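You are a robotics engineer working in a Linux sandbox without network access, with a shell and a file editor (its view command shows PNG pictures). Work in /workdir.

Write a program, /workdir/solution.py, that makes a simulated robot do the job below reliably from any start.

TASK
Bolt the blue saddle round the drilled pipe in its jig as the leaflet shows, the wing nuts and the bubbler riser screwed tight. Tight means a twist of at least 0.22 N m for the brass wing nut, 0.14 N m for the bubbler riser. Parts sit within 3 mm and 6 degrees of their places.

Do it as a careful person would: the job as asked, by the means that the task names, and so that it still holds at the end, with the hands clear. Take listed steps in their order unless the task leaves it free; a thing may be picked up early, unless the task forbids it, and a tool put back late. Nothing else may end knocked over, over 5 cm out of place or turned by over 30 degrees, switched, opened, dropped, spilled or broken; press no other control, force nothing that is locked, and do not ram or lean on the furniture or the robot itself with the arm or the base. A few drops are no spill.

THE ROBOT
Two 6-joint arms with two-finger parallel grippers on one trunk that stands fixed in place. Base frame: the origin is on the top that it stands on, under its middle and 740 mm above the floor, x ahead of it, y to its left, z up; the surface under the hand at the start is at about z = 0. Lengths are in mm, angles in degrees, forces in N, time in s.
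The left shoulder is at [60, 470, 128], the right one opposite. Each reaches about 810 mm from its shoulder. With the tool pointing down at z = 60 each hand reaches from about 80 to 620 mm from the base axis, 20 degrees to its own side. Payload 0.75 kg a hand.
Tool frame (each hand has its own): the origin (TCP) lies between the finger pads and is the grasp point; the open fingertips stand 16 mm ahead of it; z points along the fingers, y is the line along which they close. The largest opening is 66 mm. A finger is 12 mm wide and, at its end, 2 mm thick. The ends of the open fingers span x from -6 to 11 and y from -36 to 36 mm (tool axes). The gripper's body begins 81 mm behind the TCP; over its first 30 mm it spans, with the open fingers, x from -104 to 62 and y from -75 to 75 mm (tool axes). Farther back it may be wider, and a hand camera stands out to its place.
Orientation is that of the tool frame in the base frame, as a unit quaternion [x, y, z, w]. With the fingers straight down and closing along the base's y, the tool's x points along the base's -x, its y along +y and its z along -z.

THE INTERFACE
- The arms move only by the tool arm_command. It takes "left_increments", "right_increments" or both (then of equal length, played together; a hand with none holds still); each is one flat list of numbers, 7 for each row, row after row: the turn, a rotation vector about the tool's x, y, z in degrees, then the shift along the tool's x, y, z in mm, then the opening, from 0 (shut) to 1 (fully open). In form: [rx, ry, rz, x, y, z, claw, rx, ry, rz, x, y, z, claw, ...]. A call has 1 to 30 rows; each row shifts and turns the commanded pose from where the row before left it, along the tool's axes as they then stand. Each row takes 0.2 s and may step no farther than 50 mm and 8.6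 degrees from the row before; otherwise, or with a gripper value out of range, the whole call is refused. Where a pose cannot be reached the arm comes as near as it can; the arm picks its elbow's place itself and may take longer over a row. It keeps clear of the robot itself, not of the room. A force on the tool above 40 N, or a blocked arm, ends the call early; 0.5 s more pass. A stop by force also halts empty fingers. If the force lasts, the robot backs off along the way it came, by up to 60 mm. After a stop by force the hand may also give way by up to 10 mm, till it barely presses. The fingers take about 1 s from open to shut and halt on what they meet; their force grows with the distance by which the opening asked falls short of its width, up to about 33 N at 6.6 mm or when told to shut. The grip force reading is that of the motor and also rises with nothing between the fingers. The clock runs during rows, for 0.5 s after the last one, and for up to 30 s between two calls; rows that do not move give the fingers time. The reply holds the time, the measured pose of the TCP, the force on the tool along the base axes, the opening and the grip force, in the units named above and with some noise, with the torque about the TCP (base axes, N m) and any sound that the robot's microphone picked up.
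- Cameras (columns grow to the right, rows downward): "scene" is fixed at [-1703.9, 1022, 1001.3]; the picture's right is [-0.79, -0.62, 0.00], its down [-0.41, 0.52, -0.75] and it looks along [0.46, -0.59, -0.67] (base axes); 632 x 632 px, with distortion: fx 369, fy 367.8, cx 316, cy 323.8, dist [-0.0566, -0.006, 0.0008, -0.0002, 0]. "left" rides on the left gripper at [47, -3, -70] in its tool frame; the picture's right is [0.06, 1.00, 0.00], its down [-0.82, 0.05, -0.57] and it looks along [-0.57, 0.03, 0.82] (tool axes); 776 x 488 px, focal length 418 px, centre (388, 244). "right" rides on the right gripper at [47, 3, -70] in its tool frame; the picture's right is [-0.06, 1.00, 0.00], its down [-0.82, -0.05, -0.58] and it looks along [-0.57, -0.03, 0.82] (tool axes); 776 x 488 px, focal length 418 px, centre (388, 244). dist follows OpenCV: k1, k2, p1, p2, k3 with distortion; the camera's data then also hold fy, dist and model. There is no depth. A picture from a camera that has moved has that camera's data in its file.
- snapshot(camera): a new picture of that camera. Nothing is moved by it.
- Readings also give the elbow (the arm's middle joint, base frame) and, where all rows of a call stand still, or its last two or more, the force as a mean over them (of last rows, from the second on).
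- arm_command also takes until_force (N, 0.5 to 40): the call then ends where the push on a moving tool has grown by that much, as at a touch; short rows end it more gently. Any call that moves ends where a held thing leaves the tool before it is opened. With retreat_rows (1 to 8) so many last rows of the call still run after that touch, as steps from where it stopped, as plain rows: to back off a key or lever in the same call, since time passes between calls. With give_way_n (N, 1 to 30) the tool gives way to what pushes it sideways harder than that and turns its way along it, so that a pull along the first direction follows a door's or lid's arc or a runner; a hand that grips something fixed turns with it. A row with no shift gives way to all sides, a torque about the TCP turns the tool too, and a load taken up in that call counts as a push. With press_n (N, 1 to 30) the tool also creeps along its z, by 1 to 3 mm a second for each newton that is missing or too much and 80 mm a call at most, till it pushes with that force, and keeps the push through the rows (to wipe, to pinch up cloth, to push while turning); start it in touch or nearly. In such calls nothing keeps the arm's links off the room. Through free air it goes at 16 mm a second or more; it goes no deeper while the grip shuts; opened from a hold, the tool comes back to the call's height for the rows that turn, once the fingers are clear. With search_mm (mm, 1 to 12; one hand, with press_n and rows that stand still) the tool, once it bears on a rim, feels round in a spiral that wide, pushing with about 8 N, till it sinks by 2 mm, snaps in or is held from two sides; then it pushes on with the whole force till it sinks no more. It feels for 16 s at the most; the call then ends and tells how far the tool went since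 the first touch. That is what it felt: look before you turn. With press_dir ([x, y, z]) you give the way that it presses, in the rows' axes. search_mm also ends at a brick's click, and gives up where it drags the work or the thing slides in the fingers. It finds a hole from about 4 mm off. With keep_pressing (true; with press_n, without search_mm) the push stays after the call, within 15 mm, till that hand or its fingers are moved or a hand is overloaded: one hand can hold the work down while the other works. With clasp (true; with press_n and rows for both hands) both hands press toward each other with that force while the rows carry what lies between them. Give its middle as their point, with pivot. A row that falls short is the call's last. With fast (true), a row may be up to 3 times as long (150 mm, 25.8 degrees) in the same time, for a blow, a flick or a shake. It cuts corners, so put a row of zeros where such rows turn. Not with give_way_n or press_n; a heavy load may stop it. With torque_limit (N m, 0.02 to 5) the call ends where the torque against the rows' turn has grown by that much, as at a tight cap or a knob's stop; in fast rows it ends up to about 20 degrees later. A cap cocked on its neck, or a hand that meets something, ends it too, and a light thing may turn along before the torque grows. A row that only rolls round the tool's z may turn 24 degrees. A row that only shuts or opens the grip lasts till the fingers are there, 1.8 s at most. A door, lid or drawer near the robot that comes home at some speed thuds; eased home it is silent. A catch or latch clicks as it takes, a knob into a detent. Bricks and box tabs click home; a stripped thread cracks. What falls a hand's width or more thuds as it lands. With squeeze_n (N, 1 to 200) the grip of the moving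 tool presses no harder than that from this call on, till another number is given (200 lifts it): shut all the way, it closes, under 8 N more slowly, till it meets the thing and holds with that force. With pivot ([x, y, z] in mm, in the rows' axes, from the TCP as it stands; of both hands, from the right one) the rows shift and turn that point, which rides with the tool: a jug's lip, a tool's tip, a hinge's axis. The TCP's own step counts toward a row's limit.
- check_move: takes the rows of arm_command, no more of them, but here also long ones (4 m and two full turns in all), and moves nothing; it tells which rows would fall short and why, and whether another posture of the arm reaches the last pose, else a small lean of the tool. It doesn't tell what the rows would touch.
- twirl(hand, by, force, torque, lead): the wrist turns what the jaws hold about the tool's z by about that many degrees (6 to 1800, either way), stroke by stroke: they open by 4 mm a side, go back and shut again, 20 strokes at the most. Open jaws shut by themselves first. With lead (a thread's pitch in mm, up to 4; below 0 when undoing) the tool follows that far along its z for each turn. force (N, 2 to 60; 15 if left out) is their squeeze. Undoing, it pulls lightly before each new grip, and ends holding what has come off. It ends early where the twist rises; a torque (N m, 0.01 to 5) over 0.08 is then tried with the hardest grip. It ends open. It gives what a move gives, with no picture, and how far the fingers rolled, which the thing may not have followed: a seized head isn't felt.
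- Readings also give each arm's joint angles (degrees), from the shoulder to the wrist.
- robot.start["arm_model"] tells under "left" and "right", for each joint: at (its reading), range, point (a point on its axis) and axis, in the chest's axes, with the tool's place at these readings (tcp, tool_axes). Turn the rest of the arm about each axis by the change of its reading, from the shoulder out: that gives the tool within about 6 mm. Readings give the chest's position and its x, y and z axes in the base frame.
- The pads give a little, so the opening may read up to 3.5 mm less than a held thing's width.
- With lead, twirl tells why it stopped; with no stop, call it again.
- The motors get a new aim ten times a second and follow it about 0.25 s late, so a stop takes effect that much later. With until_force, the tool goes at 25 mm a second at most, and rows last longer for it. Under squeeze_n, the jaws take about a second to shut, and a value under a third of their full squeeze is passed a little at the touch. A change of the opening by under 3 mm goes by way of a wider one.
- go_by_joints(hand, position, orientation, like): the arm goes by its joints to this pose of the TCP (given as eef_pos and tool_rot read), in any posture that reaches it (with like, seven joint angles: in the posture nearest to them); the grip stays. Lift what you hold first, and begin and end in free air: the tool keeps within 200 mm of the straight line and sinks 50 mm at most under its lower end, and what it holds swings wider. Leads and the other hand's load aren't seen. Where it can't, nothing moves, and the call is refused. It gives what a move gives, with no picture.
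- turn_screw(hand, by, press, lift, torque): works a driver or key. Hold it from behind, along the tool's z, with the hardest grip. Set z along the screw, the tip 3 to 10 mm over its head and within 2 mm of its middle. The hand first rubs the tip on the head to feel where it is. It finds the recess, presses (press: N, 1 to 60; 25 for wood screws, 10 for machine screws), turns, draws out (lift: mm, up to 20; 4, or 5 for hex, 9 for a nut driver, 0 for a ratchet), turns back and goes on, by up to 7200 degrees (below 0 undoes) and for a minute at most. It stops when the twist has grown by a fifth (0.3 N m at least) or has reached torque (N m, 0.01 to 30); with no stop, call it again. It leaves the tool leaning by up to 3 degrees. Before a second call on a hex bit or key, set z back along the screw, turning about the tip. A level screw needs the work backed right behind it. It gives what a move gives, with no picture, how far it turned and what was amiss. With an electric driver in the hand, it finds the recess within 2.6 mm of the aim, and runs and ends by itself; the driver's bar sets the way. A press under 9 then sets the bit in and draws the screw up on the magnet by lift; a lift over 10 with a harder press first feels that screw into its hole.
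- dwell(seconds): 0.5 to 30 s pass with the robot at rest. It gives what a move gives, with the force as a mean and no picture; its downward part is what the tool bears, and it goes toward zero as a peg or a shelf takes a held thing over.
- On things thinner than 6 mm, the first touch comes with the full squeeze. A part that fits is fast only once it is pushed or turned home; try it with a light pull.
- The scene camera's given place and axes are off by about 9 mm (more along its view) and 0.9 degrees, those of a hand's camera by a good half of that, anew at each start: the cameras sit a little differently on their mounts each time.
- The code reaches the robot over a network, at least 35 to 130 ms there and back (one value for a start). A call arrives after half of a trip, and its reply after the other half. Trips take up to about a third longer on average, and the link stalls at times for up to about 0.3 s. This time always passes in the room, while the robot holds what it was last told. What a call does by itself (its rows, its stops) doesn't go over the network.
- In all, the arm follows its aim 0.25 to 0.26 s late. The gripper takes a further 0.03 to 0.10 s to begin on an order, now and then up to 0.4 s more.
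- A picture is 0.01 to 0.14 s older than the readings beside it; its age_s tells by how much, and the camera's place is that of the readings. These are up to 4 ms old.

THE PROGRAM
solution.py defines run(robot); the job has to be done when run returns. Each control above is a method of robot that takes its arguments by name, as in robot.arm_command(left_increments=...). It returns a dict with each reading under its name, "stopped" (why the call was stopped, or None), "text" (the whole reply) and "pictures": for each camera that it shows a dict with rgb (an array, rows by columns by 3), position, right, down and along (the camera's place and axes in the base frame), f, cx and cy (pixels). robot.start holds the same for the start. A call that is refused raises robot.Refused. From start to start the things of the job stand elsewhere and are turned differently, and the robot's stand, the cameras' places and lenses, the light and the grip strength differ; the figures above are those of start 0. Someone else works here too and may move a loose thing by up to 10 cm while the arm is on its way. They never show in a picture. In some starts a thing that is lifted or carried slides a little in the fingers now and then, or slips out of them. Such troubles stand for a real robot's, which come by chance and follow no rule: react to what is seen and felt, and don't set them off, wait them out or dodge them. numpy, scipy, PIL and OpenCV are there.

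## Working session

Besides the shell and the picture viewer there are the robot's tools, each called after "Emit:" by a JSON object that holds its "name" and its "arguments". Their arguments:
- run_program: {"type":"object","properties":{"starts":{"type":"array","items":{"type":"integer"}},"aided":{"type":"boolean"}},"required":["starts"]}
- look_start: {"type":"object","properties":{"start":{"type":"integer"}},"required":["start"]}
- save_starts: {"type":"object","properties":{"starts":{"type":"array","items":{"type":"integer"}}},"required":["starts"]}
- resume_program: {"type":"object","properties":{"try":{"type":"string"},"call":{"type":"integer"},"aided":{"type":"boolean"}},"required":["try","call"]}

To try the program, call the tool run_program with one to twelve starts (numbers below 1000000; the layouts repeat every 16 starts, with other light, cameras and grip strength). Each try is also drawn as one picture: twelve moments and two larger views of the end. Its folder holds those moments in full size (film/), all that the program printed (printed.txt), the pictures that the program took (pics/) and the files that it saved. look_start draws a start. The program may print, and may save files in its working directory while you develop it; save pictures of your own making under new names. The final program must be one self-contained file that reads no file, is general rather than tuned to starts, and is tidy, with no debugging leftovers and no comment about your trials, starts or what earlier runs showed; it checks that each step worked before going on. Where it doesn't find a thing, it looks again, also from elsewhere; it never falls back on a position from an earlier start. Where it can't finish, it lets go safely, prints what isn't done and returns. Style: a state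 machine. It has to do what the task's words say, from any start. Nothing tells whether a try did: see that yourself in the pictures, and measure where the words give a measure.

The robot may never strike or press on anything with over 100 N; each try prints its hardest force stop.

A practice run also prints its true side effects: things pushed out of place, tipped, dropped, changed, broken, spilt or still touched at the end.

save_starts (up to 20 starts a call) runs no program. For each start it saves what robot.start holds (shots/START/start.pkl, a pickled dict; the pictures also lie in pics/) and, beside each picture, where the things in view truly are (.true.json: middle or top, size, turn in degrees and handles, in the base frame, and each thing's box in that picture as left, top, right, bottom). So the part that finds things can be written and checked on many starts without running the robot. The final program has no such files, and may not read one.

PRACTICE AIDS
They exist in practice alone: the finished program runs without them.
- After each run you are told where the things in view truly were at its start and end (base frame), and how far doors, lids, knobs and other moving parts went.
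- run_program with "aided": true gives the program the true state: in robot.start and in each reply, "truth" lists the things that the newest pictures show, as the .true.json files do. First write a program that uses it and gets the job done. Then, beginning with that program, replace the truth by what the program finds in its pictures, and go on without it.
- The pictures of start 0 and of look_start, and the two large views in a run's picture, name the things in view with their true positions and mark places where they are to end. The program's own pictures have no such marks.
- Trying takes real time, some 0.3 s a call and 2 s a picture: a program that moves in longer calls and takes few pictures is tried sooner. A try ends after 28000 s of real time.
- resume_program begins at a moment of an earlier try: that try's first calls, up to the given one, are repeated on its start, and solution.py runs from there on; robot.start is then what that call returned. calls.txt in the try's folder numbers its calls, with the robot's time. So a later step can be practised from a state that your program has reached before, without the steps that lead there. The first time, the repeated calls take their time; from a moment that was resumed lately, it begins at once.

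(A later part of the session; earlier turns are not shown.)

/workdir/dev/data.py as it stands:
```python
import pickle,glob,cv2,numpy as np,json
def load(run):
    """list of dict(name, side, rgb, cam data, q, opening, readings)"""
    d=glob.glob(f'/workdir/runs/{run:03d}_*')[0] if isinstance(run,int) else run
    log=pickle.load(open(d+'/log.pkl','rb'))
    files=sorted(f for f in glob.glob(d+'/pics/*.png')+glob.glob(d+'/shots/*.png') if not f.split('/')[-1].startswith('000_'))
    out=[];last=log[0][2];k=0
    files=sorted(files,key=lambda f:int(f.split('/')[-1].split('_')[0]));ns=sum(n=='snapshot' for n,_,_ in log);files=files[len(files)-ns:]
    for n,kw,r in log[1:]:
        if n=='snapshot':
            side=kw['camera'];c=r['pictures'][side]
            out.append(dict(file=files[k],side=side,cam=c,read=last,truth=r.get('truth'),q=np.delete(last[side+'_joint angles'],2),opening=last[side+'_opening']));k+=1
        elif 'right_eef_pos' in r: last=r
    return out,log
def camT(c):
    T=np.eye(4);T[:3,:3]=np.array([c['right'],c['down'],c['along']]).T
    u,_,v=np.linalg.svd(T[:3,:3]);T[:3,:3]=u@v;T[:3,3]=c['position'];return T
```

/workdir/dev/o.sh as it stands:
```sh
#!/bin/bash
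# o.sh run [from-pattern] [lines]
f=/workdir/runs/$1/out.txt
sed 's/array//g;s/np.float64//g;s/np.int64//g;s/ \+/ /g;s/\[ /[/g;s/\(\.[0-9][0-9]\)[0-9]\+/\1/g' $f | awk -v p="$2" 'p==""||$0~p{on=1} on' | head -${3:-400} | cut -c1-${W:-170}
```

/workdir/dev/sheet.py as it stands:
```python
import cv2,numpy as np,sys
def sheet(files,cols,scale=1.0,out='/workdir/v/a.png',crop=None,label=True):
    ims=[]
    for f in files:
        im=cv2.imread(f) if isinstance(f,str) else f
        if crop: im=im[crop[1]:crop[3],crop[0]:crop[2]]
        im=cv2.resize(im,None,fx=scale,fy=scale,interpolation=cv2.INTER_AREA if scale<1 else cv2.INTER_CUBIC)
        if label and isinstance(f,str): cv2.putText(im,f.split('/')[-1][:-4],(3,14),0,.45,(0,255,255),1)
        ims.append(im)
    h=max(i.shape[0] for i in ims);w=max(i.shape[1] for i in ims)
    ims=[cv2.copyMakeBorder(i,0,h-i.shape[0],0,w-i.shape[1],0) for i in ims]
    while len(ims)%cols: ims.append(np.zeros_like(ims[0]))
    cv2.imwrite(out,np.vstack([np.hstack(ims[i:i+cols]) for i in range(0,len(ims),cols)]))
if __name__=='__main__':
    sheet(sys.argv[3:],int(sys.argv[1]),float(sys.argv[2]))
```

```bash
cd /workdir; ls -la --time-style=full-iso runs/020_start3/out.txt runs/020_start1/out.txt; W=190 dev/o.sh 020_start3 "" 400 | grep -v "^      at\|^ at " | head -230
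```

```text
-rw-r--r-- 1 agent agent 51935 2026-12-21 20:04:45.743709675 +0000 runs/020_start1/out.txt
-rw-r--r-- 1 agent agent 21364 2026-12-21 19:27:15.979575942 +0000 runs/020_start3/out.txt
>> park_left None 0.0
>> survey None 0.0
[-0.45 -0.58 4.29 -0.57 -0.34 1.03 6.46 5.07 0.44 0.39 0.28 -0.27 0.02 0.5 298.85 -181.66 1.36] [(([497. , -48. , 0. , 0. , 0. , 7.5]), (0.85)), (([376. , -824. , 0. , 0. , 0. , 1.5]), (0.41
 hole 0.52 [0. 0. 0. 4. -0. -0.]
 found pipe [(([428.53, -201.39, 24.48, 3.12, 3.18, 90.96]), (0.83))]
 found saddle outlet [(([477.27, -470.96, 0.34, -0.14, 0.35, 173.83]), (0.8))]
 found lower saddle half [(([177.13, -72.2 , -1.05, 0.06, -0.04, 34.84]), (0.8))]
 found washer board [(([356.68, 81.9 , -1.77, 0.62, 0.31, -96.64]), (0.85))]
 found bubbler riser [(([152.24, -170.85, -0.21, -0.11, 0.13, 5.29]), (0.58))]
 found grommet [(([266.24, -26.69, 0.22, 0.02, 0.03, -0.15]), (0.74))]
 found wing nut [(([330.4 , -423.68, 0.29, -0.01, -0.02, 2.8 ]), (0.8)), (([428.11, -359.3 , -0.05, -0.01, 0.03, 50.62]), (0.76))]
 found bolt [(([156.18, 45.82, -1.64, 0.02, 0.02, 5.13]), (0.61)), (([375.44, -45.62, -1.06, 0.01, 0.05, -2.86]), (0.56))]
 found washer [(([301.69, 88.57, 14.47, 0. , -0.01, -0.5 ]), (0.57)), (([356.12, 80.13, 15.68, 0.06, -0.04, -0.34]), (0.51))]
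>> choose None 66.4
== choose bolt @ call 42 shot 20
>> fetch bolt 66.4
 grip bolt 0.0 (([0., 0., 24.]), ([2.5, 0. , 9. ]), ((30), (0), (0)))
 pick 16 0.71 0.75 [-0.6 -0.02 0.05 0.16 -0.27 0.35]
 pick 2 0.76 0.8 [-0.17 -0.06 0.74 -0.02 -0.11 0.06]
 settled [-0.62 -0.41 -0.67 -0.54 0.06 0.14]
 shut 6.6 26.1 [-1.03 0.2 0.28 -0.45 0.2 0.15]
 slid? 0.45 0.48 [-0.37 -0.05 -0.08 0.03 -0.21 0.55]
 load 0.45 6.6 [-0.39 -0.05 0.04 -0.01 -0.08 0.48]
>> fit bolt 95.2
 load 0.6 6.6 [0.09 -0.1 1.16 0.31 0.11 -0.97]
 slid? 0.5 0.47 [0.35 -0.06 -1.51 0.23 -1.19 -0.83]
 load 0.5 6.6 [-0.04 -0.13 0.21 0.18 -0.05 -0.64]
 hop (0, 0) jig 0.73
 load 0.53 6.6 [-0.06 0.01 -0.03 -0.06 -0.05 -0.18]
>> check bolt 112.3
 seated bolt 0.61 0.61 [0.07 0.11 -0.03 0.12 -0.39 0.7 ] [40.07 0.11 34.97 0.11 -0.39 0.86] [([340.0, -190.0, 51.0], -30.0, 0, [35.0, 66.0])]
>> choose bolt 112.3
== choose bolt @ call 67 shot 27
>> fetch bolt 112.3
 grip bolt 0.0 (([0., 0., 24.]), ([2.5, 0. , 9. ]), ((60), (0), (0)))
 pick 16 0.65 0.69 [-0.6 -1.27 0.59 -0.02 0.15 15.32]
 pick 2 0.66 0.69 [-0.1 -0.2 0.28 0.29 -0.11 3.14]
 settled [0.33 0.34 0.54 -0.17 0.02 0.02]
 shut 6.6 26.0 [0.33 0.44 0.44 -0.17 0.02 0.02]
 load 0.51 6.6 [-0.95 0.16 0.02 -0.49 -0.18 -0.5 ]
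>> fit bolt 123.6
 load 0.59 6.6 [0.04 -0.07 -0.07 0.09 0.08 1.09]
 load 0.55 6.6 [0.04 -0.05 0.17 0.23 0.14 -0.08]
 hop (0, 0) jig 0.78
 load 0.64 6.6 [0.08 -0.13 -0.22 0.47 0.22 -0.25]
>> check bolt 142.2
 seated bolt 0.51 0.51 [0.16 -0.02 -0.02 0.12 -0.52 -0.89] [-39.84 -0.02 34.98 0.1 -0.53 -0.3 ] [([340.0, -190.0, 51.0], -30.0, 0, [35.0, 66.0]), ([260.0, -190.0, 51.0], -89.0, 0, [35.0, 66.
 seated bolt 0.37 0.37 [-0.23 0.74 0.01 0.55 0.14 -2.34] [39.86 0.86 34.97 0.66 -0.27 -1.47] [([340.0, -190.0, 51.0], -30.0, 0, [35.0, 66.0]), ([260.0, -190.0, 51.0], -89.0, 0, [35.0, 66.0])
>> choose bolt 142.2
== choose lower saddle half @ call 91 shot 34
>> fetch lower saddle half 142.2
 grip lower saddle half 1.5 (([0. , 0. , 3.5]), ([2.5, 0. , 14. ]), ((-90), (0), (0)))
 pick 16 0.81 0.82 [-0.62 -0.61 0.35 0.17 0.1 0.06]
 pick 2 0.79 0.78 [-0.01 0.01 -0.01 -0.17 0.04 0. ]
 settled [-0.82 -0. -0.97 0.07 -0.06 0.13]
 shut 47.5 26.2 [-0.73 0.1 -0.97 0.07 -0.06 0.13]
 load 0.77 47.5 [-0.46 -0.06 -0.06 0.05 -0.13 0.06]
>> fit lower saddle half 156.6
 load 0.87 47.5 [-0.01 0.03 0.1 -0.22 0.02 -0.08]
 load 0.87 47.5 [0.01 -0. -0.03 0. -0.01 0.02]
 hop (0, 0) jig 0.38
 load 0.72 47.5 [-0.03 0.03 -0.11 -0.07 -0.14 -0.05]
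>> check lower saddle half 190.8
 seated lower saddle half 0.85 0.85 [0.47 1.3 -0.34 0.27 -0.06 -0.04] [0.5 1.28 25.16 0.16 -0.26 90.15] [([301.0, -189.0, 36.0], -90.0, 0, [26.0, 46.0])]
 seated bolt 0.0 0.0 [0. 0. 0. -0. 0. -0.] [-39.84 -0.02 34.98 0.1 -0.53 -0.3 ] [([340.0, -189.0, 51.0], -30.0, 0, [35.0, 66.0])]
 seated bolt 0.64 0.7 [-0.47 0.26 -0.08 -0.36 -0.44 -1.17] [39.61 0.38 34.88 -0.26 -0.82 -0.31] [([340.0, -189.0, 51.0], -30.0, 0, [35.0, 66.0])]
>> choose lower saddle half 190.8
== choose pipe @ call 134 shot 41
>> fetch pipe 190.8
 grip pipe 1.3 (([0., 0., 0.]), ([2.5, 0. , 13. ]), ((0), (0), (0)))
 pick 16 0.95 0.96 [-0.1 0.09 0.67 -0.29 -0.22 0.12]
 pick 2 0.85 0.9 [0.22 -0.16 -0.37 0.23 0.03 -0.01]
 settled [-0.88 -0.52 -0.82 -0.71 0.39 0.4 ]
 shut 32.7 25.6 [-0.69 -0.02 -0.6 -0.63 0.31 0.4 ]
 load 0.87 32.7 [-1.62 0.03 -0.07 0.17 -0.29 0.01]
>> fit pipe 204.1
 load 0.85 32.7 [0.09 -0.01 -0. 0.09 0.33 0.01]
 load 0.88 32.7 [-0.06 -0. -0.02 -0.06 -0.22 -0. ]
 hop (0, 0) jig 0.62
 load 0.9 32.7 [0. 0.03 -0.04 -0.11 -0.11 -0.01]
>> check pipe 224.0
 seated pipe 0.95 0.95 [0.41 0.51 -0.13 -0.12 -1.6 -0.22] [0.42 0.5 47.47 -1.38 -1.13 89.81] [([300.0, -190.0, 48.0], -90.0, 2, [31.0, 65.0])]
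 seated bolt 0.74 0.76 [0.49 0.27 -0. -0.11 0.29 -3.35] [-39.34 0.24 34.98 -0.02 -0.24 -3.65] [([340.0, -190.0, 51.0], -30.0, 0, [35.0, 66.0]), ([260.0, -190.0, 51.0], -90.0, 0, [35.0, 66.0]
 seated bolt 0.67 0.7 [0.59 -0.12 0.1 -0.02 0.92 -1.06] [40.19 0.25 34.99 -0.27 0.1 -1.36] [([340.0, -190.0, 51.0], -30.0, 0, [35.0, 66.0]), ([260.0, -190.0, 51.0], -90.0, 0, [35.0, 66.0])]
>> choose pipe 224.0
== choose grommet @ call 160 shot 48
>> fetch grommet 224.0
 grip grommet 0.0 (([0. , 0. , 17.5]), ([2.5, 0. , 11.5]), ((90), (0), (0)))
 pick 16 0.74 0.76 [-0.23 0.45 0. 0.81 -0.06 -0.71]
 pick 2 0.7 0.67 [0.13 0.19 -0.51 0.37 -0.03 -1.14]
 settled [0.21 -0.12 0.25 -0.37 0.07 0.06]
 shut 12.7 26.5 [0.87 0.77 0.32 -0.45 -0.01 0.07]
 slid? 0.48 0.48 [-1.48 0.17 -0.01 -0.47 -0.8 0.68]
 load 0.48 12.7 [-1.48 0.18 -0.02 -0.51 -0.8 1.04]
>> fit grommet 236.4
 load 0.64 12.7 [0.13 -0.08 0.53 0.08 1.09 -0.01]
 seated pipe 0.93 0.93 [-0.14 0.02 -0.41 0.21 -0.07 0.02] [0.28 0.53 47.06 -1.28 -1.35 89.82] [([300.0, -190.0, 48.0], -90.0, 2, [31.0, 65.0])]
 load 0.63 12.7 [-0.21 0.02 0.27 -0.12 -0.22 -0.36]
 hop (0, 0) jig 0.94
 load 0.63 12.7 [-0.01 -0.03 0.08 0.1 0.1 -0. ]
>> check grommet 264.9
 seated grommet 0.8 0.8 [0.14 -0.26 -0.23 0.18 5.36 -0.02] [-0.07 0.26 55.57 -1.81 5.19 -45.02] [([301.0, -190.0, 67.0], 120.0, 6, [55.0, 79.0])]
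 seated bolt 0.48 0.48 [0.45 0.18 0.01 -0.32 0.68 -1.17] [-38.89 0.41 34.99 -0.35 0.44 -4.82] [([340.0, -190.0, 51.0], -30.0, 0, [35.0, 66.0]), ([260.0, -190.0, 51.0], -90.0, 0, [35.0, 66.0]
 seated bolt 0.67 0.72 [-0.44 0.19 -0.03 0.18 -0.25 -1.13] [39.76 0.45 34.96 -0.1 -0.14 -2.5 ] [([340.0, -190.0, 51.0], -30.0, 0, [35.0, 66.0]), ([260.0, -190.0, 51.0], -90.0, 0, [35.0, 66.0
>> choose grommet 264.9
== choose saddle outlet @ call 193 shot 55
>> fetch saddle outlet 264.9
 grip saddle outlet 0.0 (([0., 0., 37.]), ([2.5, 0. , 8. ]), ((180), (0), (0)))
 pick 16 0.65 0.66 [-0.28 0.23 0.73 0.01 -0.07 -0.01]
 pick 2 0.6 0.56 [-0.03 -0.04 -0.09 -0.01 -0.1 0.12]
 settled [0.51 -1.05 0.65 -0.1 0.16 0.12]
 shut 28.3 26.0 [0.52 -0.65 0.67 0.01 0.16 0. ]
 load 0.59 28.3 [-0.35 0.1 -0.19 -0.13 0. -0.11]
>> fit saddle outlet 276.8
 load 0.69 28.3 [0.05 0.02 0.08 -0.06 0.15 0.1 ]
 load 0.65 28.3 [0.01 -0.03 0.04 0.04 0.04 0.02]
 hop (0, 0) jig 0.57
 load 0.64 28.3 [-0.04 0.02 0.08 -0.02 0.02 -0.02]
>> check saddle outlet 311.3
 seated saddle outlet 0.69 0.69 [0.92 -0.46 -0.85 -0.1 0.05 0.17] [0.91 -0.48 49.15 -0.12 -0.04 -89.78] [([301.0, -190.0, 72.0], -90.0, 0, [50.0, 94.0])]
 seated bolt 0.6 0.72 [-0.26 -0.5 0. 0.71 -0.92 0.38] [-39.17 -0.08 34.99 0.38 -0.47 -4.44] [([340.0, -190.0, 51.0], -30.0, 0, [35.0, 66.0]), ([260.0, -190.0, 51.0], -90.0, 0, [35.0, 66.0])]
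 seated bolt 0.53 0.7 [0.46 -0.54 0.02 0.01 0.15 1.05] [40.2 -0.1 34.97 -0.08 0. -1.44] [([340.0, -190.0, 51.0], -30.0, 0, [35.0, 66.0]), ([260.0, -190.0, 51.0], -90.0, 0, [35.0, 66.0])]
>> choose saddle outlet 311.3
== choose washer @ call 230 shot 62
>> fetch washer 311.3
 grip washer 5.2 (([0. , 0. , 0.9]), ([2.5, 0. , 12.5]), ((285), (24), (0)))
 pick 16 0.92 0.97 [-0.66 0.76 0.06 -0.1 0.08 -0.1 ]
 pick 2 0.75 0.97 [0.16 0.43 -0.35 0.04 0.17 0.19]
 settled [-0.68 -0.07 -0.11 -0.68 0.37 0.46]
 shut 18.9 26.1 [-0.18 -0.46 -0.44 -0.73 0.26 0.53]
 load 0.83 18.8 [-0.81 0.11 -0.1 0.03 -1.22 -0.9 ]
>> fit washer 329.7
 load 0.83 18.8 [-0.4 -0.12 0.44 -0.08 -0.6 0.21]
 seated bolt 0.0 0.0 [0. -0. -0. 0. 0. 0.] [40.2 -0.1 34.97 -0.08 0. -1.44] [([340.0, -190.0, 51.0], -30.0, 0, [35.0, 66.0]), ([260.0, -190.0, 51.0], -90.0, 0, [35.0, 66.0])]
 load 0.71 18.8 [-0.07 0.02 -0.49 0.01 -0.86 0.35]
 hop (0, 0) jig 0.68
 load 0.72 18.8 [0.09 -0.04 -0.38 -0.08 -0.31 -0.12]
>> check washer 353.9
 seated washer 0.88 0.88 [0.34 0.71 -3.62 -0.03 0.24 -0. ] [40.56 0.64 50.78 0.17 0.21 90.17] [([341.0, -189.0, 53.0], -30.0, 4, [51.0, 55.0])]
 seated bolt 0.82 0.82 [0.05 0.06 0.02 -0.55 0.12 1.11] [40.25 -0.05 34.99 -0.63 0.13 -0.33] [([341.0, -190.0, 51.0], -30.0, 0, [35.0, 66.0])]
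 seated bolt 0.0 0.0 [0. 0. 0. -0. -0. 0.] [-39.17 -0.08 34.99 0.38 -0.47 -4.44] [([341.0, -190.0, 51.0], -30.0, 0, [35.0, 66.0])]
 seated saddle outlet 0.68 0.68 [0.02 0.3 -0.24 0.77 -0.14 -0.5 ] [0.93 -0.18 48.92 0.61 0.44 -90.27] [([303.0, -190.0, 72.0], -90.0, 4, [46.0, 97.0])]
>> choose washer 353.9
== choose washer @ call 261 shot 69
>> fetch washer 353.9
 grip washer 4.1 (([0. , 0. , 0.9]), ([2.5, 0. , 12.5]), ((270), (12), (0)))
 pick 16 0.88 0.93 [-0.64 -1.16 0.98 -0.04 -0.02 -0.49]
 pick 2 0.86 0.83 [-0.08 -0.01 0.29 0.14 -0.08 -1.01]
 settled [0.03 -0.67 -0.23 -0.55 0.12 0.35]
 shut 18.4 26.1 [0.04 -0.39 1.3 -0.39 0.12 0.35]
 load 0.6 18.4 [-0.43 -0.04 0.1 0.36 1.1 2.49]
>> fit washer 368.4
 load 0.76 18.4 [-0.17 0.08 -0.27 -0.15 0.16 -0.49]
 seated bolt 0.0 0.0 [0. 0. 0. -0. -0. -0.] [-39.17 -0.08 34.99 0.38 -0.47 -4.44] [([261.0, -190.0, 51.0], -90.0, 1, [35.0, 66.0])]
 load 0.76 18.4 [-0.18 -0.13 -0.23 0.26 -1.4 1.27]
 hop (0, 0) jig 0.89
 load 0.69 18.4 [-0.09 0.16 0.04 -0.1 -0.59 -0.65]
>> check washer 391.8
 seated washer 0.9 0.9 [-0.21 0.37 -0.38 1.12 0.7 0.01] [-39.62 0.09 54.02 -0.23 1.66 -134.25] [([261.0, -190.0, 57.0], 138.0, 2, [56.0, 59.0])]
 seated bolt 0.0 0.0 [0. -0. -0. -0. -0. 0.] [40.25 -0.05 34.99 -0.63 0.13 -0.33] [([260.0, -190.0, 51.0], -90.0, 0, [35.0, 66.0])]
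 seated bolt 0.72 0.72 [-0.2 -0.07 0.02 -0.21 0.04 0.28] [-39.37 -0.14 35.01 0.17 -0.42 -4.16] [([260.0, -190.0, 51.0], -90.0, 0, [35.0, 66.0])]
 seated saddle outlet 0.71 0.71 [0.12 -0.52 0.16 -0.72 1.86 0.43] [1.03 -0.7 49.08 -1.4 1.38 -89.85] [([302.0, -190.0, 72.0], -90.0, 2, [48.0, 95.0])]
>> choose washer 391.8
== choose wing nut @ call 289 shot 76
>> fetch wing nut 391.8
 grip wing nut 0.0 (([0., 0., 10.]), ([2.5, 0. , 13. ]), ((0), (0), (0)))
 pick 16 0.74 0.76 [-0.39 0.29 0.1 0.34 -0.33 0.08]
 pick 2 0.73 0.76 [0.01 -0.07 1.33 0.06 -0.42 -0.01]
 settled [0.26 -0.03 0.2 -0.05 0.35 -0.24]
 shut 13.1 26.0 [1.22 0.18 1.4 -0.09 0.2 -0.33]
 load 0.58 13.1 [-0.85 -0.21 -0.16 0.84 -0.18 0.54]
>> fit wing nut 406.4
 load 0.63 13.1 [0.7 0.07 2.69 -0.21 2.59 -0.36]
 seated bolt 0.23 0.24 [0.14 -0.26 0. -0.01 -0.01 -0.16] [40.39 -0.31 34.99 -0.64 0.12 -0.5 ] [([340.0, -190.0, 51.0], -30.0, 0, [35.0, 66.0])]
 load 0.56 13.1 [0.08 0.31 -0.15 -0.81 0.19 -0.03]
 hop (0, 0) jig 0.80
 ! 311 stopped in row 15 (right hand): the held thing left the tool; the commanded pose is now the measured one ["right joints allow a turn about the tool's z of: [240.0, -110.0]", 'stopped 
 drive False 5.1 -64.0 [0.03, -0.03, -0.04] [-1.2, -1.2, 0.9] [1.44 -0.98 9.37] 0.0
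TROUBLE the wing nut is not in the hand
>> recover wing nut 425.4
>> choose wing nut 429.1
== choose wing nut @ call 314 shot 81
>> fetch wing nut 429.1
>> find wing nut 429.1
 found wing nut [(([354.83, -170.89, 40.76, 91.79, 94.31, -55.64]), (0.51))]
>> fetch wing nut 440.3
 grip wing nut inf None
 grip wing nut inf None
TROUBLE the wing nut can't be gripped where it lies
>> recover wing nut 440.3
>> choose wing nut 449.5
== choose wing nut @ call 323 shot 84
>> fetch wing nut 449.5
>> find wing nut 449.5
 found wing nut [(([355.02, -156.23, 40.47, 88.56, 96.48, -57.32]), (0.52))]
>> fetch wing nut 460.3
 grip wing nut inf None
 grip wing nut inf None
TROUBLE the wing nut can't be gripped where it lies
>> recover wing nut 460.3
>> choose wing nut 469.3
== choose wing nut @ call 332 shot 87
>> fetch wing nut 469.3
>> find wing nut 469.3
 found wing nut [(([355.15, -161.41, 40.61, 88.59, 97.25, -57.32]), (0.53))]
>> fetch wing nut 480.3
 grip wing nut inf None
 grip wing nut inf None
TROUBLE the wing nut can't be gripped where it lies
>> recover wing nut 480.3
>> choose wing nut 489.0
== choose wing nut @ call 341 shot 90
>> fetch wing nut 489.0
>> find wing nut 489.0
 found wing nut [(([355.2 , -156.79, 40.64, 88.99, 97.05, -57.23]), (0.48))]
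>> fetch wing nut 499.8
 grip wing nut inf None
 grip wing nut inf None
TROUBLE the wing nut can't be gripped where it lies
>> recover wing nut 499.8
>> choose wing nut 507.7
== choose wing nut @ call 350 shot 93
>> fetch wing nut 507.7
>> find wing nut 507.7
 found wing nut [(([355.17, -163.34, 40.57, 88.46, 97.36, -57.22]), (0.53))]
>> fetch wing nut 518.6
 grip wing nut inf None
 grip wing nut inf None
TROUBLE the wing nut can't be gripped where it lies
>> recover wing nut 518.6
```

View /workdir/runs/020_start3/film.png

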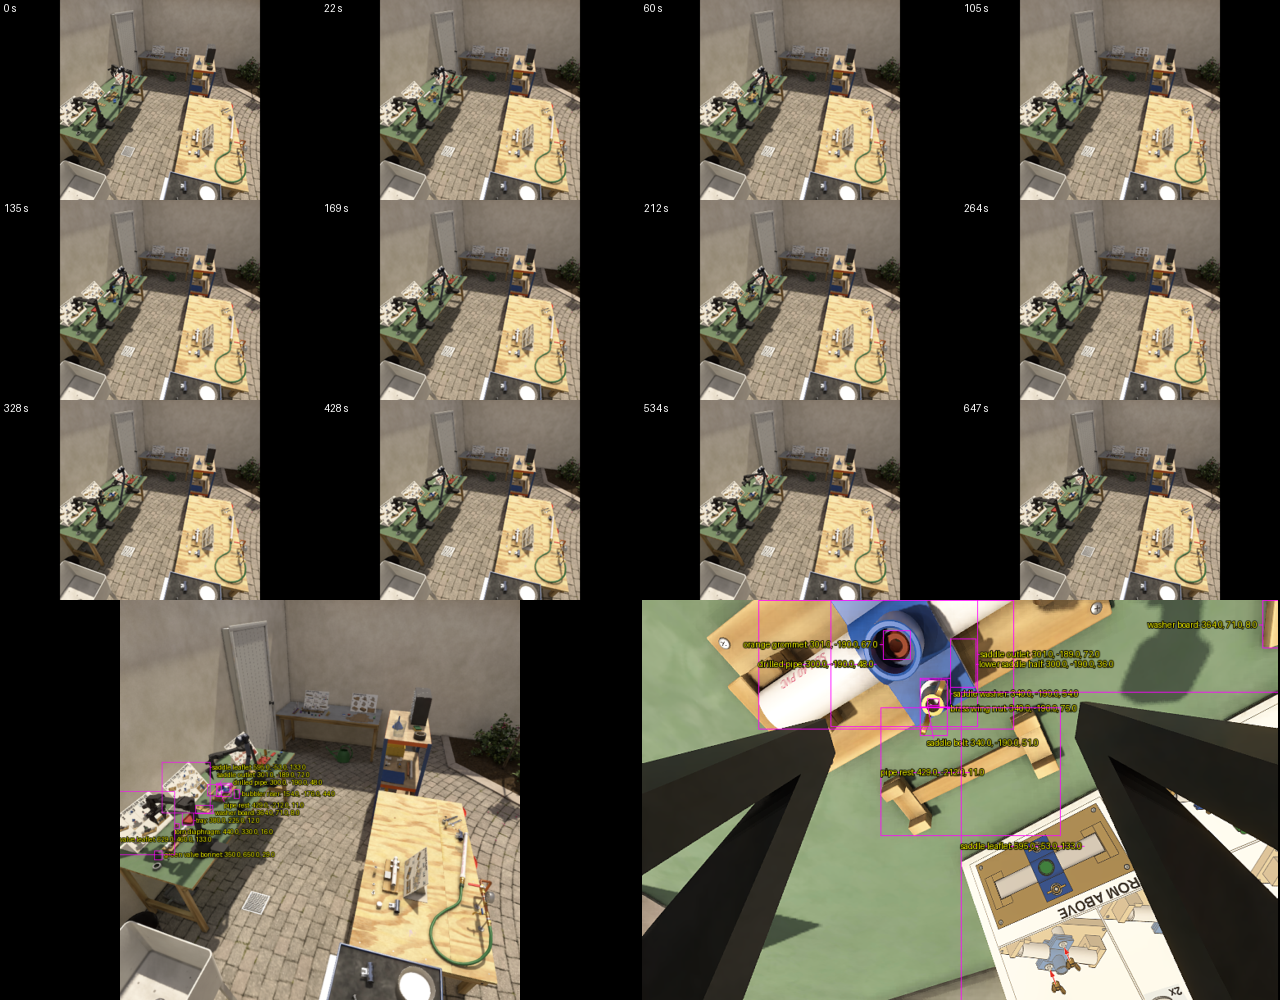

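```bash
cd /workdir && W=150 dev/o.sh 020_start3 "== choose wing nut" 26; echo ------; W=150 dev/o.sh 020_start1 "" 2000 | grep -E "^>>|TROUBLE|^ !|hop|grip|found|rest" | cut -c1-130 | head -150
```

```text
== choose wing nut @ call 289 shot 76
>> fetch wing nut 391.8
 grip wing nut 0.0 (([0., 0., 10.]), ([2.5, 0. , 13. ]), ((0), (0), (0)))
 pick 16 0.74 0.76 [-0.39 0.29 0.1 0.34 -0.33 0.08]
 pick 2 0.73 0.76 [0.01 -0.07 1.33 0.06 -0.42 -0.01]
 settled [0.26 -0.03 0.2 -0.05 0.35 -0.24]
 shut 13.1 26.0 [1.22 0.18 1.4 -0.09 0.2 -0.33]
 load 0.58 13.1 [-0.85 -0.21 -0.16 0.84 -0.18 0.54]
>> fit wing nut 406.4
 load 0.63 13.1 [0.7 0.07 2.69 -0.21 2.59 -0.36]
 seated bolt 0.23 0.24 [0.14 -0.26 0. -0.01 -0.01 -0.16] [40.39 -0.31 34.99 -0.64 0.12 -0.5 ] [([340.0, -190.0, 51.0], -30.0, 0, [35.0, 66.0])]
 load 0.56 13.1 [0.08 0.31 -0.15 -0.81 0.19 -0.03]
 hop (0, 0) jig 0.80
 at [-0.02 0.13 12.13 -0.07 0.24 -0.03] [-2.9, -3.6, -0.9]
 at [-0.41 0.6 8.69 -0.41 0.63 -0.15] [-1.1, -1.2, 5.1]
 at [-0.41 0.6 8.69 -0.41 0.63 -0.15] [-1.1, -1.2, 5.1]
 at [-0.41 1.05 8.62 -0.3 0.66 -0.15] [-3.5, -2.2, 10.5]
 at [-0.41 1.05 8.62 -0.3 0.66 -0.15] [-3.5, -2.2, 10.5]
 at [-0.41 1.05 8.62 -0.3 0.66 -0.15] [-3.5, -2.2, 10.5]
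 ! 311 stopped in row 15 (right hand): the held thing left the tool; the commanded pose is now the measured one ["right joints allow a turn about the 
 drive False 5.1 -64.0 [0.03, -0.03, -0.04] [-1.2, -1.2, 0.9] [1.44 -0.98 9.37] 0.0
TROUBLE the wing nut is not in the hand
>> recover wing nut 425.4
>> choose wing nut 429.1
== choose wing nut @ call 314 shot 81
>> fetch wing nut 429.1
------
>> park_left None 0.0
>> survey None 0.0
 found pipe [(([414.93, -258.22, 23.83, 3.48, 2.45, 70.27]), (0.88))]
 found saddle outlet [(([395.28, -476.8 , -1.07, -0.03, 0.01, 75.18]), (0.68))]
 found lower saddle half [(([134.52, -16.96, -0.9 , 0.17, 0.06, 4.95]), (0.78))]
 found washer board [(([200.86, 120.31, -1.38, 0.27, 0.41, -94.46]), (0.79))]
 found bubbler riser [(([179.84, -305.32, -0.2 , -0.01, 0.12, -4.55]), (0.62))]
 found grommet [(([201.54, -72.78, -0.22, 0.03, 0.04, -1.09]), (0.69))]
 found wing nut [(([91.63, -230.32, -0.27, 0.06, 0.05, 75.73]), (0.73)), (([311.5 , -366.72, -0.51, -0.12, -0.05, 51.43]), (0.67))
 found bolt [(([339.41, 64.84, -1.94, 0.03, 0.04, 18.25]), (0.73)), (([345.31, 101.26, -1.09, -0.02, 0.06, 18.82]), (0.65))]
 found washer [(([146.03, 125.65, 14.98, 0.03, 0.02, -0.66]), (0.85)), (([200.94, 121.11, 14.93, 0.03, 0.02, -1.08]), (0.81))]
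>> choose None 67.4
>> fetch bolt 67.4
 grip bolt 1.7 (([0., 0., 24.]), ([2.5, 0. , 9. ]), ((45), (-12), (0)))
>> fit bolt 94.8
 hop (0, 0) jig 0.73
>> check bolt 116.0
>> choose bolt 116.0
>> fetch bolt 116.0
 grip bolt 2.6 (([0., 0., 24.]), ([2.5, 0. , 9. ]), ((45), (-24), (0)))
>> fit bolt 133.5
 hop (0, 0) jig 0.68
>> check bolt 152.3
>> choose bolt 152.3
>> fetch lower saddle half 152.3
 grip lower saddle half 5.0 (([0., -21., 17.]), ([2.5, 0. , 10. ]), ((90), (-12), (0)))
>> fit lower saddle half 163.5
 hop (0, 0) jig 0.46
>> check lower saddle half 183.4
>> choose lower saddle half 183.4
>> fetch pipe 183.4
 grip pipe 1.6 (([0., 0., 0.]), ([2.5, 0. , 13. ]), ((0), (0), (0)))
>> fit pipe 195.8
 hop (0, 0) jig 0.72
>> check pipe 212.8
>> choose pipe 212.8
>> fetch grommet 212.8
 grip grommet 0.0 (([0. , 0. , 17.5]), ([2.5, 0. , 11.5]), ((75), (0), (0)))
>> fit grommet 225.2
 hop (0, 0) jig 0.87
>> check grommet 255.2
>> choose grommet 260.7
>> fetch saddle outlet 260.7
 grip saddle outlet 0.1 (([0., 0., 37.]), ([2.5, 0. , 8. ]), ((0), (0), (0)))
>> fit saddle outlet 271.4
 hop (0, 0) jig 0.73
 hop (0, 0) jig 0.68
 hop (0.8, 0) jig 0.67
 hop (-0.8, 0) jig 0.73
 hop (0, 0.8) jig 0.62
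 hop (0, -0.8) jig 0.72
 hop (1.2, 1.2) jig 0
 hop (-1.2, -1.2) jig 0
 hop (1.2, -1.2) jig 0
 hop (-1.2, 1.2) jig 0
TROUBLE the saddle outlet does not go in
>> recover saddle outlet 410.9
>> set_down saddle outlet 413.3
 rest [147.25 -142.54 2.87 -0.41 3.5 90.87] 3.16
 rest [147.21 -144.05 4.61 -3.42 6.68 90.17] 6.75
>> find saddle outlet 424.1
 found saddle outlet [(([147.53, -143.35, 0.15, -0.03, -0.04, 89.77]), (0.64))]
>> fetch saddle outlet 433.1
 grip saddle outlet 0.0 (([0., 0., 37.]), ([2.5, 0. , 8. ]), ((0), (0), (0)))
>> fit saddle outlet 456.7
 hop (0, 0) jig 0.70
 hop (0, 0) jig 0.74
 hop (0.8, 0) jig 0.70
 hop (-0.8, 0) jig 0.72
 hop (0, 0.8) jig 0
 hop (0, -0.8) jig 0
 hop (1.2, 1.2) jig 0
 hop (-1.2, -1.2) jig 0
 hop (1.2, -1.2) jig 0
 hop (-1.2, 1.2) jig 0
TROUBLE the saddle outlet does not go in
>> recover saddle outlet 597.0
>> set_down saddle outlet 599.3
 rest [147.19 -144.95 5.75 -5.19 8.64 90.8 ] 9.05
>> find saddle outlet 610.3
 found saddle outlet [(([148.03, -142.56, -0.2 , -0.09, -0. , 91.31]), (0.65))]
>> fetch saddle outlet 620.2
 grip saddle outlet 0.0 (([0., 0., 37.]), ([2.5, 0. , 8. ]), ((0), (0), (0)))
>> fit saddle outlet 643.7
 hop (0, 0) jig 0.72
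 hop (0, 0) jig 0.74
 hop (0.8, 0) jig 0.71
 hop (-0.8, 0) jig 0.68
 hop (0, 0.8) jig 0.72
 hop (0, -0.8) jig 0
 hop (1.2, 1.2) jig 0
 hop (-1.2, -1.2) jig 0
 hop (1.2, -1.2) jig 0
 hop (-1.2, 1.2) jig 0
TROUBLE the saddle outlet does not go in
>> recover saddle outlet 793.2
>> set_down saddle outlet 795.5
 rest [147.21 -142.95 3.46 -1.11 4.44 91.56] 4.10
 rest [147.59 -145.01 5.06 -6.04 8.05 92.25] 9.01
>> find saddle outlet 806.7
 found saddle outlet [(([149.33, -143.14, -0.21, -0.05, 0.05, 92.21]), (0.66))]
>> fetch saddle outlet 816.8
 grip saddle outlet 0.0 (([0., 0., 37.]), ([2.5, 0. , 8. ]), ((0), (0), (0)))
>> fit saddle outlet 843.5
 hop (0, 0) jig 0.72
 hop (0, 0) jig 0.68
 hop (0.8, 0) jig 0.69
 hop (-0.8, 0) jig 0.77
 hop (0, 0.8) jig 0
 hop (0, -0.8) jig 0
 hop (1.2, 1.2) jig 0
 hop (-1.2, -1.2) jig 0
 hop (1.2, -1.2) jig 0
 hop (-1.2, 1.2) jig 0
TROUBLE the saddle outlet does not go in
>> recover saddle outlet 1015.7
>> set_down saddle outlet 1018.0
 rest [147.26 -144.45 4.95 -4.34 7.42 90.26] 7.73
>> find saddle outlet 1029.7
 found saddle outlet [(([148.62, -139.41, -0.23, -0.06, 0.02, 90.37]), (0.68))]
>> fetch saddle outlet 1040.6
 grip saddle outlet 0.0 (([0., 0., 37.]), ([2.5, 0. , 8. ]), ((0), (0), (0)))
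>> fit saddle outlet 1065.9
 hop (0, 0) jig 0.73
 hop (0, 0) jig 0.73
 hop (0.8, 0) jig 0.73
 hop (-0.8, 0) jig 0.72
 hop (0, 0.8) jig 0.73
 hop (0, -0.8) jig 0.72
 hop (1.2, 1.2) jig 0
 hop (-1.2, -1.2) jig 0
 hop (1.2, -1.2) jig 0
 hop (-1.2, 1.2) jig 0
TROUBLE the saddle outlet does not go in
>> recover saddle outlet 1226.5
>> set_down saddle outlet 1228.8
 rest [147.81 -144.23 3.26 -5.07 5.77 89.16] 6.93
>> find saddle outlet 1238.2
 found saddle outlet [(([149.33, -141.16, -0.11, -0.01, -0. , 89.07]), (0.68))]
>> fetch saddle outlet 1248.2
 grip saddle outlet 0.0 (([0., 0., 37.]), ([2.5, 0. , 8. ]), ((0), (0), (0)))
>> fit saddle outlet 1272.2
 hop (0, 0) jig 0.70
>> check saddle outlet 1299.3
>> choose saddle outlet 1299.3
>> fetch washer 1299.3
 grip washer 4.0 (([0. , 0. , 0.9]), ([2.5, 0. , 12.5]), ((240), (12), (0)))
>> fit washer 1314.6
 hop (0, 0) jig 0.79
>> check washer 1347.1
```

```bash
cd /workdir && cat runs/020_start3/printed.txt | tail -5; ls runs/020_start3 runs/020_start3/pics | head -20; ls -la --time-style=full-iso runs/020_start3/pics | awk '{print $7,$9}' | grep png | awk 'NR%10==1'; cat dev/f1.py; cat dev/lib.py
```

```text
>> give_up wing nut 646.3
Not done: wing nut, wing nut, bubbler riser - the wing nut can't be gripped where it lies
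 cpu 173
runs/020_start3:
calls.txt
film
film.png
fits.pkl
log.pkl
out.txt
pics
printed.txt
solution.py
states.pkl

runs/020_start3/pics:
000_left.json
000_left.png
000_right.json
000_right.png
000_scene.json
000_scene.png
004_right.json
00:00:00.000000000 000_left.png
00:00:00.000000000 021_right.png
00:00:00.000000000 046_right.png
00:00:00.000000000 083_right.png
00:00:00.000000000 125_right.png
00:00:00.000000000 186_right.png
00:00:00.000000000 231_right.png
00:00:00.000000000 291_right.png
00:00:00.000000000 329_right.png
00:00:00.000000000 373_right.png
00:00:00.000000000 405_right.png
00:00:00.000000000 436_right.png
from lib import *
"""f1.py run kindname [scale] [which...]: draw the logged fits"""
run='/workdir/runs/'+sys.argv[1];V,L=load(run);F=pickle.load(open(run+'/fits.pkl','rb'))
K={k.name:k for k in globals().values() if isinstance(k,Kind)}
ims=[];sc=float(sys.argv[3]) if len(sys.argv)>3 else 3;first=int(sys.argv[4]) if len(sys.argv)>4 else 0;n=int(sys.argv[5]) if len(sys.argv)>5 else 12
for name,views,merit,_ in F:
    i,t,t0=views[-1]
    if name.endswith(sys.argv[2]) and i>=first:
        p=pic(V[i]);k=K[name];c=p.project(apply(t,k.middle));r=max(30,1.5*k.size*p.f/apply(t,k.middle)[2])
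        im=draw(p,[(k.mesh,t)],sc,[c[0]-r,c[1]-r,c[0]+r,c[1]+r],gain=1.3,spacing=5)
        if im.size:
            im=cv2.resize(im,(260,260),interpolation=cv2.INTER_AREA);cv2.putText(im,f'{i} {merit:.2f}',(3,14),0,.5,(0,255,255),1);ims.append(im)
sheet(ims[:n],min(n,4 if n<=12 else 6),1)
import glob,sys,os
sys.path.insert(0,'/workdir/dev')
for _f in sorted(glob.glob('/workdir/src/[a-y]_*.py')): exec(compile(open(_f).read(),_f,'exec'))
from data import *
from sheet import sheet
np.set_printoptions(suppress=True,linewidth=170,precision=2)
def pic(v):
    d=dict(v['cam']);d['rgb']=cv2.imread(v['file'])[...,::-1]
    return Picture(d)
def draw(p,items,scale=2,box=None,pad=15,gain=1.0,spacing=3):
    """items: (mesh,t)"""
    im=cv2.resize(np.clip(p.rgb[...,::-1]*float(gain),0,255).astype(np.uint8),None,fx=scale,fy=scale,interpolation=cv2.INTER_CUBIC);allp=[]
    for k,(m,t) in enumerate(items):
        o=Outline(p,m,t,[it for j,it in enumerate(items) if j!=k],spacing)
        if not len(o.points): continue
        px,_=o.place(t)
        if k==0: allp.append(px)
        for u in (px+.5)*scale-.5: cv2.circle(im,(int(round(u[0]*8)),int(round(u[1]*8))),6,[(0,0,255),(255,0,255),(0,255,255),(255,255,0)][k%4],-1,cv2.LINE_AA,3)
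    if box=='auto' and allp:
        a=np.concatenate(allp);box=[*np.maximum(a.min(0)-pad,0),*(a.max(0)+pad)]
    if box is not None and box!='auto':
        b=[max(0,int(x*scale)) for x in box];im=im[b[1]:b[3],b[0]:b[2]]
    return im
def shape_ba(build,P,free,pics,ts,reaches=(3,2,1.5,1,1,1),pose_info=None,others=None,sig=1.0,spacing=3):
    """ts: poses of the object in each camera; each is refined freely (with a weak prior)."""
    P=dict(P);ts=list(ts);n=len(free);P0=dict(P);t0=list(ts)
    for reach in reaches:
        M=build(P);dM=[(build({**P,k:P[k]+.01}).points-M.points)/.01 for k in free]
        H=np.eye(n)/sig**2;g=np.array([P0[k]-P[k] for k in free])/sig**2;blocks=[];rms=[]
        for j,(p,t) in enumerate(zip(pics,ts)):
            o=Outline(p,M,t,others[j] if others else (),spacing)
            if len(o.points)<5: blocks.append(None);continue
            px,nr=o.place(t);off,cl=p.edges_near(px,nr,reach)
            f=lambda pts,tt:(p.project(apply(tt,pts))*nr).sum(1)
            b,Jp=slopes(lambda x:f(o.points,nudged(t,x)),np.zeros(6))
            e=M.ends[o.edges]
            Js=np.stack([(f(o.points+.01*(d[e[:,0]]*(1-o.share)+d[e[:,1]]*o.share),t)-b)/.01 for d in dM],1)
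            w=o.weights*cl/(1+(off/(.55*reach))**2);rms.append(np.sqrt((w*off**2).sum()/w.sum()))
            I=np.eye(6)*.01 if pose_info is None else pose_info
            A=Jp.T@(Jp*w[:,None])+I;B=Jp.T@(Js*w[:,None]);c=Jp.T@(w*off)+I@gap(t0[j],t)
            H+=Js.T@(Js*w[:,None])-B.T@np.linalg.solve(A,B);g+=Js.T@(w*off)-B.T@np.linalg.solve(A,c);blocks.append((A,B,c))
        d=np.linalg.solve(H,g)
        for k,x in zip(free,d): P[k]+=x
        ts=[t if b is None else nudged(t,np.linalg.solve(b[0],b[2]-b[1]@d)) for t,b in zip(ts,blocks)]
    print('rms',round(np.mean(rms),3),{k:round(float(P[k]),2) for k in P})
    return P,ts
def dark_blind(p):
    p.blind=cv2.dilate(cv2.morphologyEx((p.smooth.max(2)-p.smooth.min(2)<12).astype(np.uint8)*(p.smooth.max(2)<75),cv2.MORPH_OPEN,np.ones((15,15))),np.ones((9,9)))>0
    return p
def offline(run,x=None):
    """registered pictures of a run, the calibration and all truth seen"""
    V,L=load(run)
    if x is None: x=pickle.load(open(run+'/cal.pkl','rb'))
    A=Arm.__new__(Arm);A.offsets,A.mount,A.base=Calibration.chain(x);C=Calibration(A);C.x=x
    P=[A.develop(dict(v['cam'],rgb=cv2.imread(v['file'])[...,::-1]),v['opening']) for v in V if v['side']=='right']
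    T={}
    for n,k,r in L:
        for o in r.get('truth') or []: T.setdefault((o['name'],*np.round(o['centre'][:2],-1)),o)
    return A,C,P,list(T.values())
```

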